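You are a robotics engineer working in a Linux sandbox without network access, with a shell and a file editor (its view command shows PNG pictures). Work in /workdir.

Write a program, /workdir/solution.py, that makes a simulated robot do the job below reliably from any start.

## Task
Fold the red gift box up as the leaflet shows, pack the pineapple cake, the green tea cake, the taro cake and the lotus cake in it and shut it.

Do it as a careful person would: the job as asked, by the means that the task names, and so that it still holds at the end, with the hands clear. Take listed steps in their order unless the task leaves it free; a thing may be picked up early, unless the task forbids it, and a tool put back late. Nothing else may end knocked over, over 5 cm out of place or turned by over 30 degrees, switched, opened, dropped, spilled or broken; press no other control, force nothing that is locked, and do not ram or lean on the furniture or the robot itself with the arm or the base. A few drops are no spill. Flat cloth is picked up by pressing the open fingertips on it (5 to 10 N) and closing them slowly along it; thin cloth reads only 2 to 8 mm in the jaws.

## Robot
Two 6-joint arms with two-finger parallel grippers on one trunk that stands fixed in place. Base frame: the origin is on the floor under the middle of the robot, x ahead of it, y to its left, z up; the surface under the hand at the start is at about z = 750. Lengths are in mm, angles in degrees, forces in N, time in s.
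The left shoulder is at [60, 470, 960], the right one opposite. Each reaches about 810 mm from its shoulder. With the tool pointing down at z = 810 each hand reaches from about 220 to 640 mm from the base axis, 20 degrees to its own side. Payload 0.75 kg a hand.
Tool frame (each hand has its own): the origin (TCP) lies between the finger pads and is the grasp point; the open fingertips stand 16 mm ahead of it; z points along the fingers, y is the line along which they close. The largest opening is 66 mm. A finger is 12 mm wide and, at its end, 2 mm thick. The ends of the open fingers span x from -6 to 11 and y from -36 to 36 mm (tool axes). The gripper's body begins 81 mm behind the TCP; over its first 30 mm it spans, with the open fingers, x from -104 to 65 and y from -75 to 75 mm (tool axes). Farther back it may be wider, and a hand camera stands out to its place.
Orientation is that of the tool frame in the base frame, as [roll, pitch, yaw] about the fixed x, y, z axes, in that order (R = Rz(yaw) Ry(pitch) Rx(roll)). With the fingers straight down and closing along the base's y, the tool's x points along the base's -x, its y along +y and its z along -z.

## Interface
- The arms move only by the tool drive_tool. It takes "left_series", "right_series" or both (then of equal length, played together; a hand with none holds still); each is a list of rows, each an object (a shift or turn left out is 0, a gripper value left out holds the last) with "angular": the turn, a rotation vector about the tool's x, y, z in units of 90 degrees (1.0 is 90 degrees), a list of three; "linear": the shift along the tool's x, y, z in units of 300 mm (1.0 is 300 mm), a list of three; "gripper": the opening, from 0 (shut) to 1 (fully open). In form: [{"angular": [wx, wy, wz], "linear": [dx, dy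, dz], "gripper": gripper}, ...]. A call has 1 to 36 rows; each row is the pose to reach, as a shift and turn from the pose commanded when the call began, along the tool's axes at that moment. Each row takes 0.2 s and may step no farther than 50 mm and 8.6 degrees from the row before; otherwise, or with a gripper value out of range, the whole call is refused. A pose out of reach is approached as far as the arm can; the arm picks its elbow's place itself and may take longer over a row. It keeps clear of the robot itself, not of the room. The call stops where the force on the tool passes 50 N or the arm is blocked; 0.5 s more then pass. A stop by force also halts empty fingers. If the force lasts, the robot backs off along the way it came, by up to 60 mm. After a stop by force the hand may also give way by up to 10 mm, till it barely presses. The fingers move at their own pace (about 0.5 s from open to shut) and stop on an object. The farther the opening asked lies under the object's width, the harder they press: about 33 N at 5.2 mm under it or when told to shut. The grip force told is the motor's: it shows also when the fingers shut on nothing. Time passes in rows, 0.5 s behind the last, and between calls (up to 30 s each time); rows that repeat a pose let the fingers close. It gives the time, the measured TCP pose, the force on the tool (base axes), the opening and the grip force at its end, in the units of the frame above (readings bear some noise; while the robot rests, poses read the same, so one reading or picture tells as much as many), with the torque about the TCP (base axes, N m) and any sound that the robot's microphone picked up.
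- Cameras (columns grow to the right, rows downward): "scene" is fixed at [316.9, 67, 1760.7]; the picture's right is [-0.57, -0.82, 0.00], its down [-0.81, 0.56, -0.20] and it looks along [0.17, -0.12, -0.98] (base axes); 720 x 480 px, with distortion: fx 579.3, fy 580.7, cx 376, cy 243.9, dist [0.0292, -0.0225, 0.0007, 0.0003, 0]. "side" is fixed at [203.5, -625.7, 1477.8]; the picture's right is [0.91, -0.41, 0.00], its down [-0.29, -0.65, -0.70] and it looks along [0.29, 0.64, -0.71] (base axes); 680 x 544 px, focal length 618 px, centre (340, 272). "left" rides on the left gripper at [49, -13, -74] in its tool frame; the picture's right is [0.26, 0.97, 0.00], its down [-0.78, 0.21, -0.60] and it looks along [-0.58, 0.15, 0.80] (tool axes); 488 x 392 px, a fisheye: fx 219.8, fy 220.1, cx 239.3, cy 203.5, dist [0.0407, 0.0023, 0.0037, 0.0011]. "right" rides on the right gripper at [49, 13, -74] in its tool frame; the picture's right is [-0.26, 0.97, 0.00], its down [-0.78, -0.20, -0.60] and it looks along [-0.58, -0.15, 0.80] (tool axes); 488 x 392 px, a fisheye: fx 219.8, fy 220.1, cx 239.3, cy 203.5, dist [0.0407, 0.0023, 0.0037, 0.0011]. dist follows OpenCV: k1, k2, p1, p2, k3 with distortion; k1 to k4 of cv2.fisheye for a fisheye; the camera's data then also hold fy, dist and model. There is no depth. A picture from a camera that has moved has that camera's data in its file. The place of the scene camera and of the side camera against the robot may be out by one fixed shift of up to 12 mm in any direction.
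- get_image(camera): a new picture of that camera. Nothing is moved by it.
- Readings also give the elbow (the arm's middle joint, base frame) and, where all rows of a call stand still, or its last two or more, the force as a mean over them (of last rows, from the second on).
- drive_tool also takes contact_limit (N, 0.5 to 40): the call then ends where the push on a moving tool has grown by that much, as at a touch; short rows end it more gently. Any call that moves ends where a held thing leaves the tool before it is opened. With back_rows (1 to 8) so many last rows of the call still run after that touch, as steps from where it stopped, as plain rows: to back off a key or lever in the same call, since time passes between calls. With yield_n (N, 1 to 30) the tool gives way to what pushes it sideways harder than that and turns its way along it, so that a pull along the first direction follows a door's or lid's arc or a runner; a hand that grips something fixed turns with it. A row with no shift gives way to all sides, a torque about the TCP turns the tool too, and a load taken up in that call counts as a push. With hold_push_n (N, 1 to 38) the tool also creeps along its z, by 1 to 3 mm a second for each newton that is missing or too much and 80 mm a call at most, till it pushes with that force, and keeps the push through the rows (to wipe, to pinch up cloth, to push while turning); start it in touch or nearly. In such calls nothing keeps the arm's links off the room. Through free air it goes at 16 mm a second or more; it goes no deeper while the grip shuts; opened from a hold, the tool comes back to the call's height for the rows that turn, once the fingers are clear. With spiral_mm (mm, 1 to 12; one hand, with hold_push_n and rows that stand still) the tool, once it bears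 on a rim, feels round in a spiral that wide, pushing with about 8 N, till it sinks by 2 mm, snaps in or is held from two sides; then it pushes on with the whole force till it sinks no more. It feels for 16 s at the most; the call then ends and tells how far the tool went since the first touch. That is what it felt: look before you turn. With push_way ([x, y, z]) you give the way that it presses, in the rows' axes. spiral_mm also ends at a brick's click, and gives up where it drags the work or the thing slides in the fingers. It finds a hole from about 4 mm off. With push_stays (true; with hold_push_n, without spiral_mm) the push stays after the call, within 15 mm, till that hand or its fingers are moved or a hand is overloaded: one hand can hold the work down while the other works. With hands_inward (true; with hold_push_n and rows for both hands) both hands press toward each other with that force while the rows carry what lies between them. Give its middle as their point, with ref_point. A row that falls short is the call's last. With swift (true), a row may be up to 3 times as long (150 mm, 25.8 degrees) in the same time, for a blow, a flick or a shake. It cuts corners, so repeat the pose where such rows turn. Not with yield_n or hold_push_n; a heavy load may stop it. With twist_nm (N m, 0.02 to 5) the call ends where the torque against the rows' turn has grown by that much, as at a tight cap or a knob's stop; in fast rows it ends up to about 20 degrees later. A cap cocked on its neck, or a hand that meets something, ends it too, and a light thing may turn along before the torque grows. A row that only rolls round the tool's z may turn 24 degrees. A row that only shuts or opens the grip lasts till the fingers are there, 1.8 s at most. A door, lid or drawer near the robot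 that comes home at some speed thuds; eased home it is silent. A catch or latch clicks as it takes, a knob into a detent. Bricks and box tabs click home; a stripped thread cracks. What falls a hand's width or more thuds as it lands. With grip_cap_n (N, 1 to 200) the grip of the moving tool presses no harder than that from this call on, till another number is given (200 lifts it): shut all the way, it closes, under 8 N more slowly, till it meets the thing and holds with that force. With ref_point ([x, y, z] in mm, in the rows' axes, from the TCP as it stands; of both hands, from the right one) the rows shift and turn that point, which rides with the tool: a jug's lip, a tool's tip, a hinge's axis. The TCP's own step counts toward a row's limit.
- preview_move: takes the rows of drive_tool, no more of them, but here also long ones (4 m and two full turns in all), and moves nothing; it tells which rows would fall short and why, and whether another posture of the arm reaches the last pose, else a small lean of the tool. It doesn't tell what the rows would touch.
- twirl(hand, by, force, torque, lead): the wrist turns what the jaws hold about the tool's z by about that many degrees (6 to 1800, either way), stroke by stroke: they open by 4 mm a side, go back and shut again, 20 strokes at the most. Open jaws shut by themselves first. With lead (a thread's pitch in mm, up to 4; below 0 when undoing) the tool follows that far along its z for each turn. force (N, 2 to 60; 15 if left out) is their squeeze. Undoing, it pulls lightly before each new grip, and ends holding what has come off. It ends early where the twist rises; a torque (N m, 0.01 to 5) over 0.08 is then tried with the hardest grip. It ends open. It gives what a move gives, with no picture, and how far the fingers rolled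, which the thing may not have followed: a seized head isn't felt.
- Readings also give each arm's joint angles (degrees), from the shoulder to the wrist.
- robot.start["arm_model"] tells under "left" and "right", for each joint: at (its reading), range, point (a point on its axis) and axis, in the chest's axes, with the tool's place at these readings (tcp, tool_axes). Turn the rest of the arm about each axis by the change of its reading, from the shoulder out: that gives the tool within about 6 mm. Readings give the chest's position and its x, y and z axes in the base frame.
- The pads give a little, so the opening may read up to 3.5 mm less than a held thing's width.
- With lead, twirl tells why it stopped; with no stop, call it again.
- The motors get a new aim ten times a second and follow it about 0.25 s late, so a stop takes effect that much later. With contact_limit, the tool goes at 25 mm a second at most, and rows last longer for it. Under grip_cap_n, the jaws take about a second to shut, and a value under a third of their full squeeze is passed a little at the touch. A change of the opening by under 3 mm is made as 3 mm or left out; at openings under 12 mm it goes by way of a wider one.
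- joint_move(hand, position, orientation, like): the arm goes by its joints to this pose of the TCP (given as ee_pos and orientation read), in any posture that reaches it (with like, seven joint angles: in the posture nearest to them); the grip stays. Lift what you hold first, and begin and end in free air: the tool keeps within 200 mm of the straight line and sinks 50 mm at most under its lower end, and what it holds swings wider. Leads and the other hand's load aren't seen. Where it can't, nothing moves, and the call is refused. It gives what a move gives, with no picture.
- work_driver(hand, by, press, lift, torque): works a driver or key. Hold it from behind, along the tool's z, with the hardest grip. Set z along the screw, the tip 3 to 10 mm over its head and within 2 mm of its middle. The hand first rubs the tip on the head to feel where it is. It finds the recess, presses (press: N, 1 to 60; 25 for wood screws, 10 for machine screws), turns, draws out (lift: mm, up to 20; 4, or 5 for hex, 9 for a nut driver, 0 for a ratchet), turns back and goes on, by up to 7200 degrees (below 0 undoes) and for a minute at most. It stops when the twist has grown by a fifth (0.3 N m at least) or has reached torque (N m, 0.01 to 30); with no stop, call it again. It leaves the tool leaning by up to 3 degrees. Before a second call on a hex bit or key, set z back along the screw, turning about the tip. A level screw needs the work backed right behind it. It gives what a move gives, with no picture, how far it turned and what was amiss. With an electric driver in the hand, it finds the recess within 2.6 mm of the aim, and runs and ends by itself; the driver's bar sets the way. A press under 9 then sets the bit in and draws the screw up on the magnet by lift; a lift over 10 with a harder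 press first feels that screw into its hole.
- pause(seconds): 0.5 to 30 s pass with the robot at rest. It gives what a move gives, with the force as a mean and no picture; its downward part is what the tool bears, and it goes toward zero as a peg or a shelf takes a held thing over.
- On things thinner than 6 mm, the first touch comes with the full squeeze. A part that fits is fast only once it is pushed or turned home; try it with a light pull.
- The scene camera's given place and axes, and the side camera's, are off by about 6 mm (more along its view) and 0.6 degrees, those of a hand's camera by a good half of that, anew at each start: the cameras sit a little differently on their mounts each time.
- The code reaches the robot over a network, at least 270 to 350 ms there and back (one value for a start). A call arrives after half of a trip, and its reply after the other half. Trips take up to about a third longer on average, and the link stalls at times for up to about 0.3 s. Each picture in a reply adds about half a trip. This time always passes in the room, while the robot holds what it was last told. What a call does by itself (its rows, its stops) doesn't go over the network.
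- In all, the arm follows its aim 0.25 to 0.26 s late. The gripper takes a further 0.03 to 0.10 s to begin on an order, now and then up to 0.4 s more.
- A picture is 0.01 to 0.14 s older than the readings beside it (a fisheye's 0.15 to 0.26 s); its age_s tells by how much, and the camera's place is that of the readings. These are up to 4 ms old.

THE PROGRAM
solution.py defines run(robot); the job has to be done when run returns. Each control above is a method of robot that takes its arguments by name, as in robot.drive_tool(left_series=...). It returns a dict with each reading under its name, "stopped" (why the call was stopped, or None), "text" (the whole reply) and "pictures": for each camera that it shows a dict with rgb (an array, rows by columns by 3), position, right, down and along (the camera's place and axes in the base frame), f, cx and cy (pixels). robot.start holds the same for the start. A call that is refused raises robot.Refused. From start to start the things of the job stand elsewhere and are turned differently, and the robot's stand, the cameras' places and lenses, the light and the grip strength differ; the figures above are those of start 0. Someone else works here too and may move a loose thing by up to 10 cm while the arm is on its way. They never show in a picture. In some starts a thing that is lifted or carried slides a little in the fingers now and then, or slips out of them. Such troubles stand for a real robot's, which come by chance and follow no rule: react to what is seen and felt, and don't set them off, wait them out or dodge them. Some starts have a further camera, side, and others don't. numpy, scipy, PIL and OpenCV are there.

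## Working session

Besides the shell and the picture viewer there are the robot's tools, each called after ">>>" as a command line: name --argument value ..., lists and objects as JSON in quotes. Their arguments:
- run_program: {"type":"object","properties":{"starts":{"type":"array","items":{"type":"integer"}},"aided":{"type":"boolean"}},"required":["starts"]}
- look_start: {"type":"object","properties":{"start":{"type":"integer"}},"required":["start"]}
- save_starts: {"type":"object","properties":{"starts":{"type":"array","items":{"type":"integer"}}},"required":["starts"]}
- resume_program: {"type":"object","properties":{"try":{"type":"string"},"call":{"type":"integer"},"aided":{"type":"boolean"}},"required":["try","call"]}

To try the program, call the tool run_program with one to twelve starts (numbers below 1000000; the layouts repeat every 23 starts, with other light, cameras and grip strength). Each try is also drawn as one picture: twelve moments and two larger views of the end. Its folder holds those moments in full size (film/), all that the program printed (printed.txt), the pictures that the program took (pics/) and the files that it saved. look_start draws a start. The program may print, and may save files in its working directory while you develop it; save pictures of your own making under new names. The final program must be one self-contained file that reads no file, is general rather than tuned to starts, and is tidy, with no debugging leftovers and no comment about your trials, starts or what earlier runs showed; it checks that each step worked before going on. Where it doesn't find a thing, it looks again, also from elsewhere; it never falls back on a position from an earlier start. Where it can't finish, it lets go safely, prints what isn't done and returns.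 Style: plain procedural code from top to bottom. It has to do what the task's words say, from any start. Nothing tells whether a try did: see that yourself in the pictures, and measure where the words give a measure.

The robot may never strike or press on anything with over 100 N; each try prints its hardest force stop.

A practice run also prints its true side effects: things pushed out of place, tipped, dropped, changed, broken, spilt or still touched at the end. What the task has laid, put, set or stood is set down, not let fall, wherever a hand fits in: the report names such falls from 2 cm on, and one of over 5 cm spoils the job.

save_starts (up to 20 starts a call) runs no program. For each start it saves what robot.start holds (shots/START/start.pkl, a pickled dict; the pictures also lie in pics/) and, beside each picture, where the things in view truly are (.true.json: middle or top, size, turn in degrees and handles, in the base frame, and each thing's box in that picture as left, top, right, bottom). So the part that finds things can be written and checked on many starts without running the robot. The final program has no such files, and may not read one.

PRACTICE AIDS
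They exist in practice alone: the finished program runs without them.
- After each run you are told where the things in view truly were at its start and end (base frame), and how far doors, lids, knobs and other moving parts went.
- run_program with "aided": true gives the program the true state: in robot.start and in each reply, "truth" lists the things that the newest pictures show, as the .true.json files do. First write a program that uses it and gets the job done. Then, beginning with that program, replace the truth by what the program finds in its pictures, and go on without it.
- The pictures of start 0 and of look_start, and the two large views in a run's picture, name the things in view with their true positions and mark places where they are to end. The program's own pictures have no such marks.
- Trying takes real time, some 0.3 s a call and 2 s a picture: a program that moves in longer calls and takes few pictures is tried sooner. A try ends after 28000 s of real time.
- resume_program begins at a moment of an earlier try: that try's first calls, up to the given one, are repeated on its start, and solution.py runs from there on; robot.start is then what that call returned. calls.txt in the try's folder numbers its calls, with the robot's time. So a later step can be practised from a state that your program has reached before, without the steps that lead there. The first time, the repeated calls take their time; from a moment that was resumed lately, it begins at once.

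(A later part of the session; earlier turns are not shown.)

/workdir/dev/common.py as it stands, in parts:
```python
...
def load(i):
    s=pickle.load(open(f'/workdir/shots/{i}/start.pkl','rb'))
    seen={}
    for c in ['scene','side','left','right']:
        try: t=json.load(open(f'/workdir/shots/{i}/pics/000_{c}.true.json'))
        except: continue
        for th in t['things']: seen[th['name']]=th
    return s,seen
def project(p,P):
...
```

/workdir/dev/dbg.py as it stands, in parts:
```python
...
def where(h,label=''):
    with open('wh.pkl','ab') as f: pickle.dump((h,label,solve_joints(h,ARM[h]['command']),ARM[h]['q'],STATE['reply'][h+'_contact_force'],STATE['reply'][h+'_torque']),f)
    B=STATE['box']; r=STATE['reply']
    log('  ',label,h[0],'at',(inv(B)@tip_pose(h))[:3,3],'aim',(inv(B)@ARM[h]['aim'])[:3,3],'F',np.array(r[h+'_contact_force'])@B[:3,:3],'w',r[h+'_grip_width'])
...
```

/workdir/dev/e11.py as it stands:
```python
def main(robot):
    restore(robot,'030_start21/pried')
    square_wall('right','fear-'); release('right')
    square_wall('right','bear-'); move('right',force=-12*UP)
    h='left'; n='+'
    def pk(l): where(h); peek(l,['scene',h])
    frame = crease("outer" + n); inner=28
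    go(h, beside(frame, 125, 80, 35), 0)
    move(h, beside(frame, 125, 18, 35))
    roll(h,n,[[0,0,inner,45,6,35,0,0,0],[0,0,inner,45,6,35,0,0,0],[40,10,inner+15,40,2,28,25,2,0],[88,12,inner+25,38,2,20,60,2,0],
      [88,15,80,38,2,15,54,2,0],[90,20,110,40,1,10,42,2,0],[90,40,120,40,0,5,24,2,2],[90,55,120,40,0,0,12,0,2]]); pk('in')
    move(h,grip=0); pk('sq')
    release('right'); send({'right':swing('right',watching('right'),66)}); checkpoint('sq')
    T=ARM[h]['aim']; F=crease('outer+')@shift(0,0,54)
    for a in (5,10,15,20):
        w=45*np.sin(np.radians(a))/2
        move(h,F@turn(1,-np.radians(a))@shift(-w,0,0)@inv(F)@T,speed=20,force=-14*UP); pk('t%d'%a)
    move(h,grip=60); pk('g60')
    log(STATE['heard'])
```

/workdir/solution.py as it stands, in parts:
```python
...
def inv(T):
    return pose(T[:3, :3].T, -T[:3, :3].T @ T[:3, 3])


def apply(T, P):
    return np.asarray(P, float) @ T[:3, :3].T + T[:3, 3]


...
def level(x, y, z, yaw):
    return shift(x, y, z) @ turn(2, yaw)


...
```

```bash
cd /workdir; cp dev/e11.py dev/e11_side_ok.py; cat dev/common.py; python3 - <<'E'
import sys; sys.path.insert(0,'dev')
import pickle,json,glob,cv2,numpy as np
print(glob.glob('shots/0/*')+glob.glob('shots/0/pics/*'))
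rows=[]
for name in ('lotus','taro','pineapple','green'):
  for part in ((range(0,13),range(13,26)) if name=='lotus' else (range(0,26,2),)):
    ims=[]
    for i in part:
        s=pickle.load(open(f'shots/{i}/start.pkl','rb')); p=s['pictures']['scene']
        T=json.load(open(glob.glob(f'shots/{i}/pics/*scene.true.json')[0]))
        T=T if isinstance(T,list) else T['things']
        t=[t for t in T if t['name'].startswith(name)]
        if not t: ims.append(np.zeros((144,144,3),np.uint8)); print('missing',i,name); continue
        if i==0: print(t[0])
        k=[v for k,v in t[0].items() if 'box' in k][0]
        ims.append(cv2.resize(cv2.getRectSubPix(p['rgb'],(72,72),((k[0]+k[2])/2,(k[1]+k[3])/2)),None,fx=2,fy=2,interpolation=cv2.INTER_CUBIC))
    rows.append(np.hstack(ims))
cv2.imwrite('v/m.png',np.vstack(rows)[...,::-1])
E
```

```text
import pickle, json, numpy as np, cv2
def load(i):
    s=pickle.load(open(f'/workdir/shots/{i}/start.pkl','rb'))
    seen={}
    for c in ['scene','side','left','right']:
        try: t=json.load(open(f'/workdir/shots/{i}/pics/000_{c}.true.json'))
        except: continue
        for th in t['things']: seen[th['name']]=th
    return s,seen
def project(p,P):
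    d=np.asarray(P,float)-np.asarray(p['position'])
    x,y,z=d@np.asarray(p['right']),d@np.asarray(p['down']),d@np.asarray(p['along'])
    fy=p.get('fy',p['f']); k=p.get('dist')
    if p.get('model')=='fisheye':
        r=np.hypot(x,y)+1e-9; t=np.arctan2(r,z); t2=t*t
        td=t*(1+k[0]*t2+k[1]*t2**2+k[2]*t2**3+k[3]*t2**4); a,b=x/r*td,y/r*td
    else:
        a,b=x/z,y/z
        if k is not None:
            r2=a*a+b*b; g=1+k[0]*r2+k[1]*r2**2+k[4]*r2**3
            a,b=a*g+2*k[2]*a*b+k[3]*(r2+2*a*a), b*g+k[2]*(r2+2*b*b)+2*k[3]*a*b
    return np.stack([p['cx']+p['f']*a,p['cy']+fy*b],-1)
['shots/0/start.pkl', 'shots/0/pics', 'shots/0/pics/000_scene.png', 'shots/0/pics/000_left.json', 'shots/0/pics/000_left.png', 'shots/0/pics/000_side.true.json', 'shots/0/pics/000_scene.json', 'shots/0/pics/000_scene.true.json', 'shots/0/pics/000_right.true.json', 'shots/0/pics/000_right.png', 'shots/0/pics/000_left.true.json', 'shots/0/pics/000_side.json', 'shots/0/pics/000_right.json', 'shots/0/pics/000_side.png']
{'name': 'lotus cake', 'centre': [505.0, -383.0, 761.0], 'size': [54.0, 33.0, 22.0], 'yaw': -37.0, 'tilt': 0, 'foot_top_z': [750.0, 772.0], 'box': [510, 116, 532, 135]}Traceback (most recent call last):
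  File "<stdin>", line 15, in <module>
IndexError: list index out of range
```

View /workdir/v/m.png

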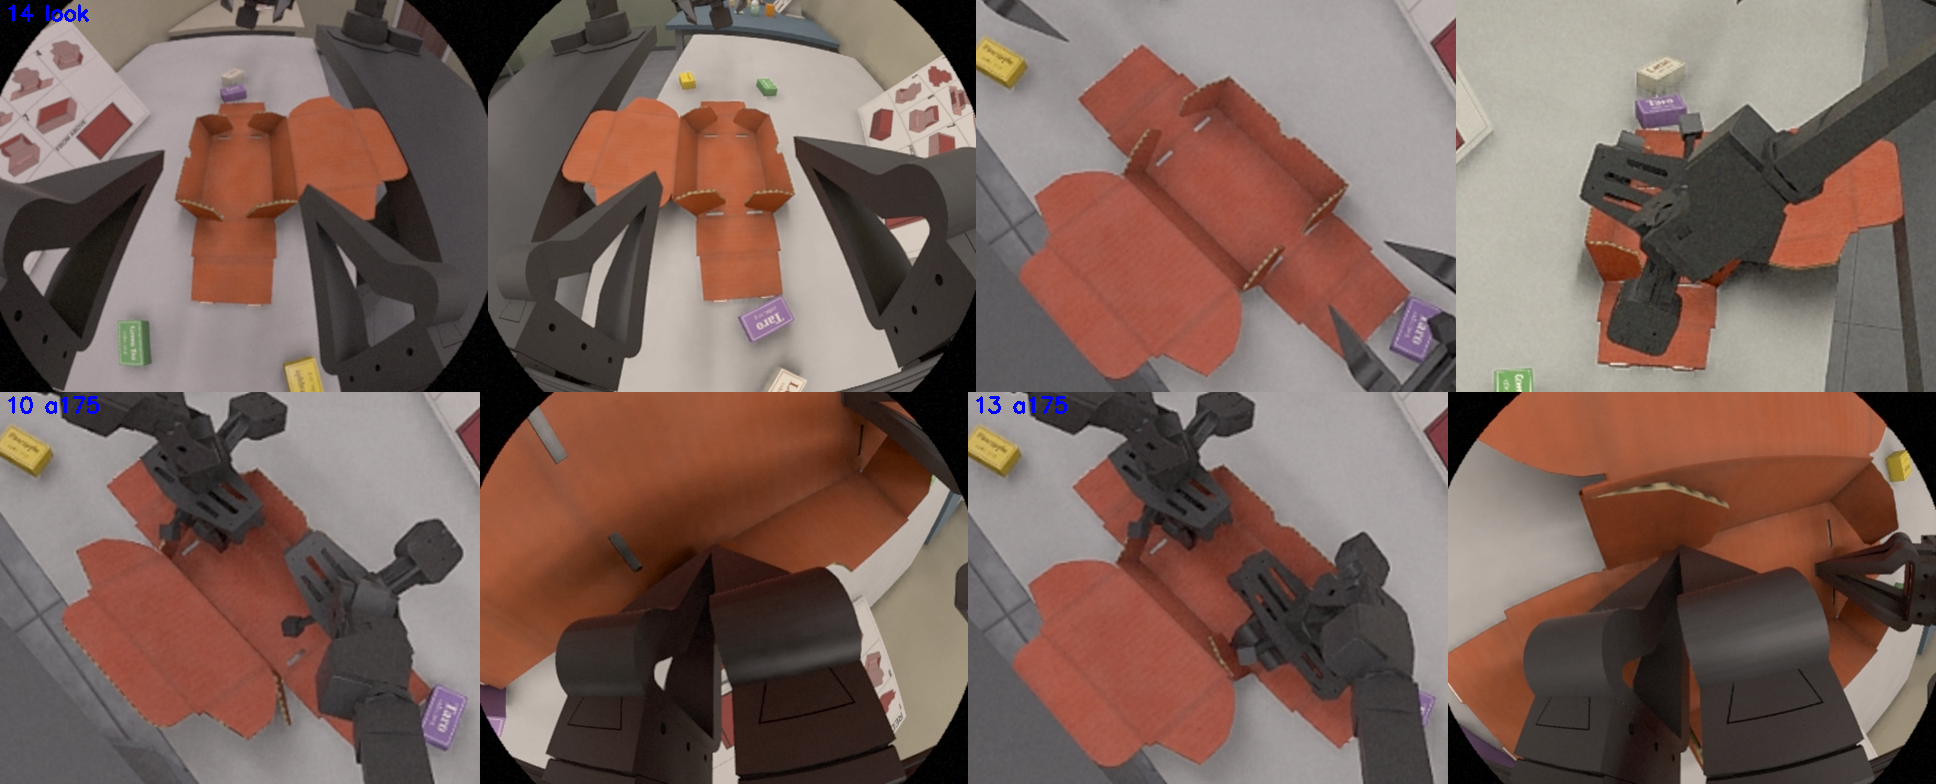

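```bash
cd /workdir; ls shots | tr '\n' ' '; python3 - <<'E'
import sys,os; sys.path.insert(0,'dev')
from common import *
ids=sorted(map(int,os.listdir('shots')))
rows=[]
for name,part in (('lotus',ids[:12]),('lotus',ids[-12:]),('taro',ids[:6]),('green',ids[6:12])):
    ims=[]
    for i in part:
        s,T=load(i); p=s['pictures']['scene']
        t=[t for n,t in T.items() if n.startswith(name)]
        if not t: ims.append(np.zeros((128,128,3),np.uint8)); continue
        ims.append(cv2.resize(cv2.getRectSubPix(p['rgb'],(64,64),tuple(project(p,t[0]['centre']))),None,fx=2,fy=2,interpolation=cv2.INTER_CUBIC))
    rows.append(np.hstack(ims))
cv2.imwrite('v/m.png',np.vstack(rows[:2]+[np.hstack(rows[2:])])[...,::-1])
print()
for i in ids[:23]:
    s,T=load(i); b=T['red gift box']
    print(i,'box %d %d %d'%(*b['centre'][:2],b['yaw']),*['%s %d,%d'%(n[0],*t['centre'][:2]) for n,t in T.items() if 'cake' in n])
E
```

```text
0 1 10 11 12 13 14 15 16 17 18 19 2 20 21 22 23 24 25 3 4 5 6 7 8 9 
0 box 452 -95 48 p 509,319 g 607,136 t 537,-279 l 505,-383
1 box 420 152 -68 p 378,407 g 504,407 t 389,-126 l 570,-81
2 box 396 18 -35 p 324,535 g 367,406 t 414,-206 l 595,-188
3 box 425 109 113 p 457,338 g 337,352 t 291,-192 l 413,-248
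4 box 414 -7 16 p 604,150 g 350,337 t 561,-367 l 405,-479
5 box 327 13 -96 p 473,276 g 386,324 t 287,-253 l 537,-143
6 box 400 -163 -56 p 513,206 g 588,127 t 369,-386 l 606,-351
7 box 411 58 -169 p 373,391 g 296,235 t 631,-230 l 378,-290
8 box 376 -95 -3 p 340,262 g 547,113 t 385,-346 l 495,-254
9 box 341 117 -70 p 498,358 g 398,380 t 307,-188 l 450,-161
10 box 355 -42 -85 p 434,206 g 305,324 t 466,-296 l 537,-450
11 box 436 163 92 p 311,386 g 538,401 t 335,-302 l 493,-225
12 box 402 71 -165 p 416,259 g 322,255 t 494,-397 l 283,-105
13 box 399 -41 28 p 561,215 g 367,319 t 366,-259 l 503,-405
14 box 379 -52 -49 p 355,192 g 555,318 t 440,-352 l 358,-408
15 box 284 -51 -125 p 546,19 g 319,355 t 531,-360 l 359,-400
16 box 389 74 -69 p 522,362 g 572,295 t 611,-94 l 655,-180
17 box 398 -68 -11 p 503,246 g 463,370 t 356,-219 l 415,-295
18 box 437 -1 57 p 522,307 g 449,216 t 458,-402 l 275,-227
19 box 295 -14 -82 p 372,193 g 584,120 t 403,-350 l 423,-209
20 box 533 -2 87 p 608,274 g 451,363 t 399,-216 l 672,-222
21 box 356 37 -89 p 311,292 g 508,267 t 426,-216 l 440,-312
22 box 432 128 -70 p 367,468 g 472,367 t 489,-266 l 620,-178
```

View /workdir/v/m.png

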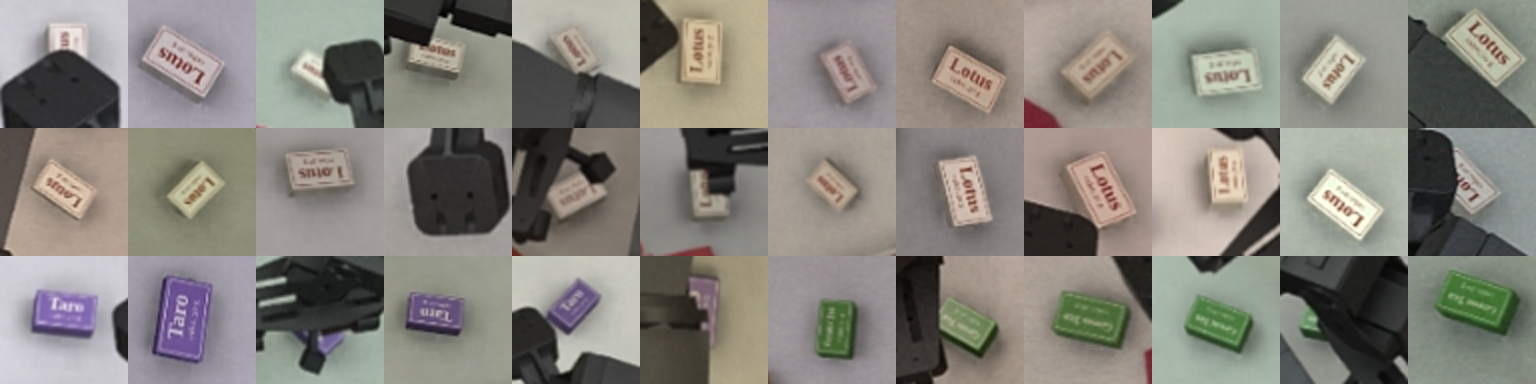

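```bash
cd /workdir; python3 - <<'E'
import pickle,glob
exec(open('solution.py').read())
pics,T,st,_,_=pickle.load(open('runs/024_start21/pk00.pkl','rb'))
rows=[]
for n,t in T.items():
    if 'cake' not in n: continue
    ims=[]
    for p in pics:
        if p['name']==('right' if t['centre'][1]>0 else 'left'): continue
        X,Y=np.meshgrid(np.arange(-45,45,.4),np.arange(35,-35,-.4))
        C=level(*t['centre'][:2],st['box'][2,3]+22,np.radians(t['yaw']))
        at=project(p,apply(inv(p['pose'])@C,np.stack([X,Y,0*X],-1))).astype(np.float32)
        ims.append(cv2.remap(p['rgb'],at[...,0],at[...,1],cv2.INTER_CUBIC))
    rows.append(np.hstack(ims))
cv2.imwrite('v/m.png',np.vstack([np.hstack(rows[:2]),np.hstack(rows[2:])])[...,::-1])
E
```

```text
(no output)
```

View /workdir/v/m.png

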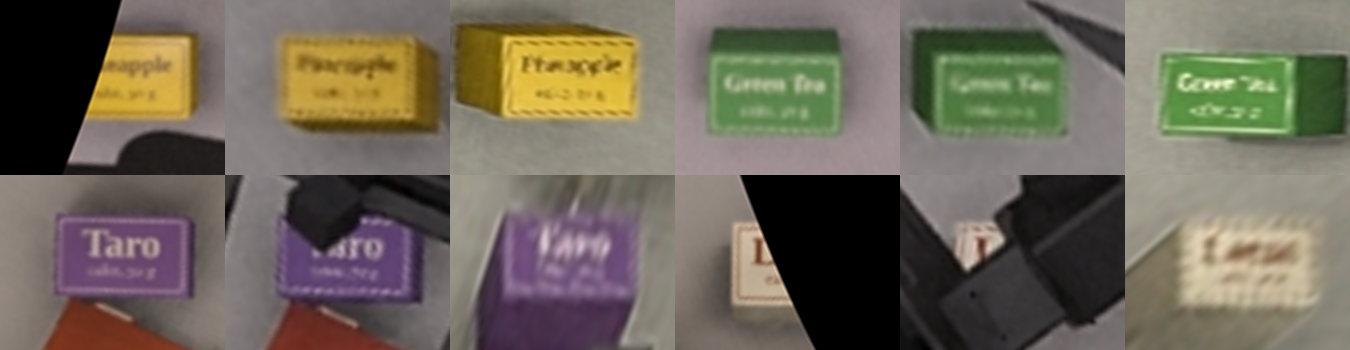

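```bash
cd /workdir; python3 - <<'E'
import sys,os; sys.path.insert(0,'dev')
from common import *
ims=[]
for i in range(26):
  s,T=load(i); t=T['lotus cake']
  for c in ('scene','right'):
    p=s['pictures'][c]; u=project(p,t['centre'])
    im=cv2.GaussianBlur(cv2.getRectSubPix(p['rgb'],(96,96),tuple(u)).astype(np.float32),(0,0),1.0)
    w=(im[...,0]-im[...,2])/(im[...,0]+im[...,2]+1); ok=im[...,1]>0.6*np.percentile(im[...,1],90); w=np.where(ok,w-np.median(w[ok]) if ok.any() else 0,-.05)
    ims.append(np.clip((w+.05)/.2*255,0,255).astype(np.uint8))
ims=ims[::2]+ims[1::2]
cv2.imwrite('v/m.png',np.vstack([np.hstack(ims[k:k+13]) for k in range(0,52,13)]))
E
```

```text
(no output)
```

View /workdir/v/m.png

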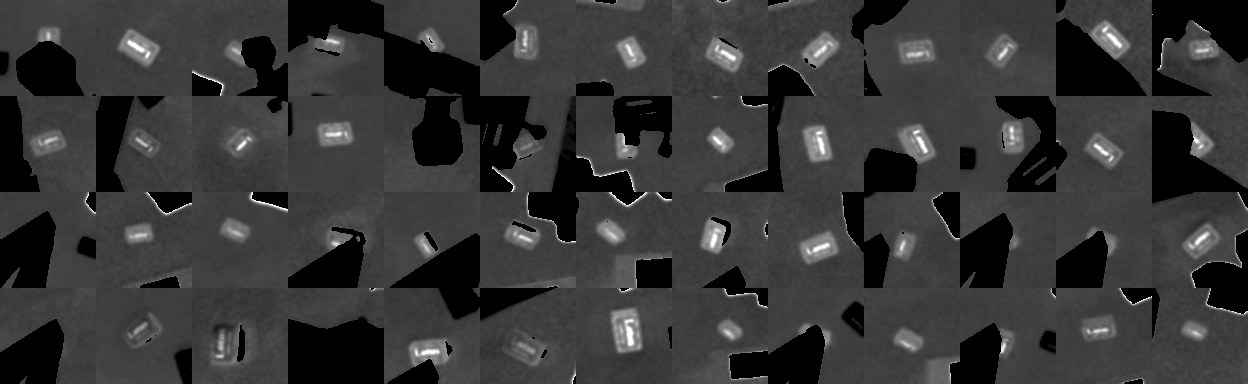

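```bash
cd /workdir; python3 - <<'E'
import sys,os; sys.path.insert(0,'dev')
from common import *
ims=[]
for i in range(23):
    s,T=load(i); p=s['pictures']['scene']; z=T['red gift box']['centre'][2]
    X,Y=np.meshgrid(np.arange(1000,150,-4.),np.arange(640,-640,-4.),indexing='ij')
    at=project(p,np.stack([X,Y,0*X+z],-1)).astype(np.float32)
    im=cv2.remap(p['rgb'],at[...,0],at[...,1],cv2.INTER_LINEAR)
    for n,t in T.items():
        if 'cake' in n: cv2.circle(im,(int((640-t['centre'][1])/4),int((1000-t['centre'][0])/4)),10,(0,0,255))
    cv2.putText(im,str(i),(3,18),0,.6,(255,255,0),2); ims.append(im)
ims.append(ims[0]*0)
cv2.imwrite('v/m.png',np.vstack([np.hstack(ims[k:k+6]) for k in range(0,24,6)])[...,::-1])
E
```

```text
(no output)
```

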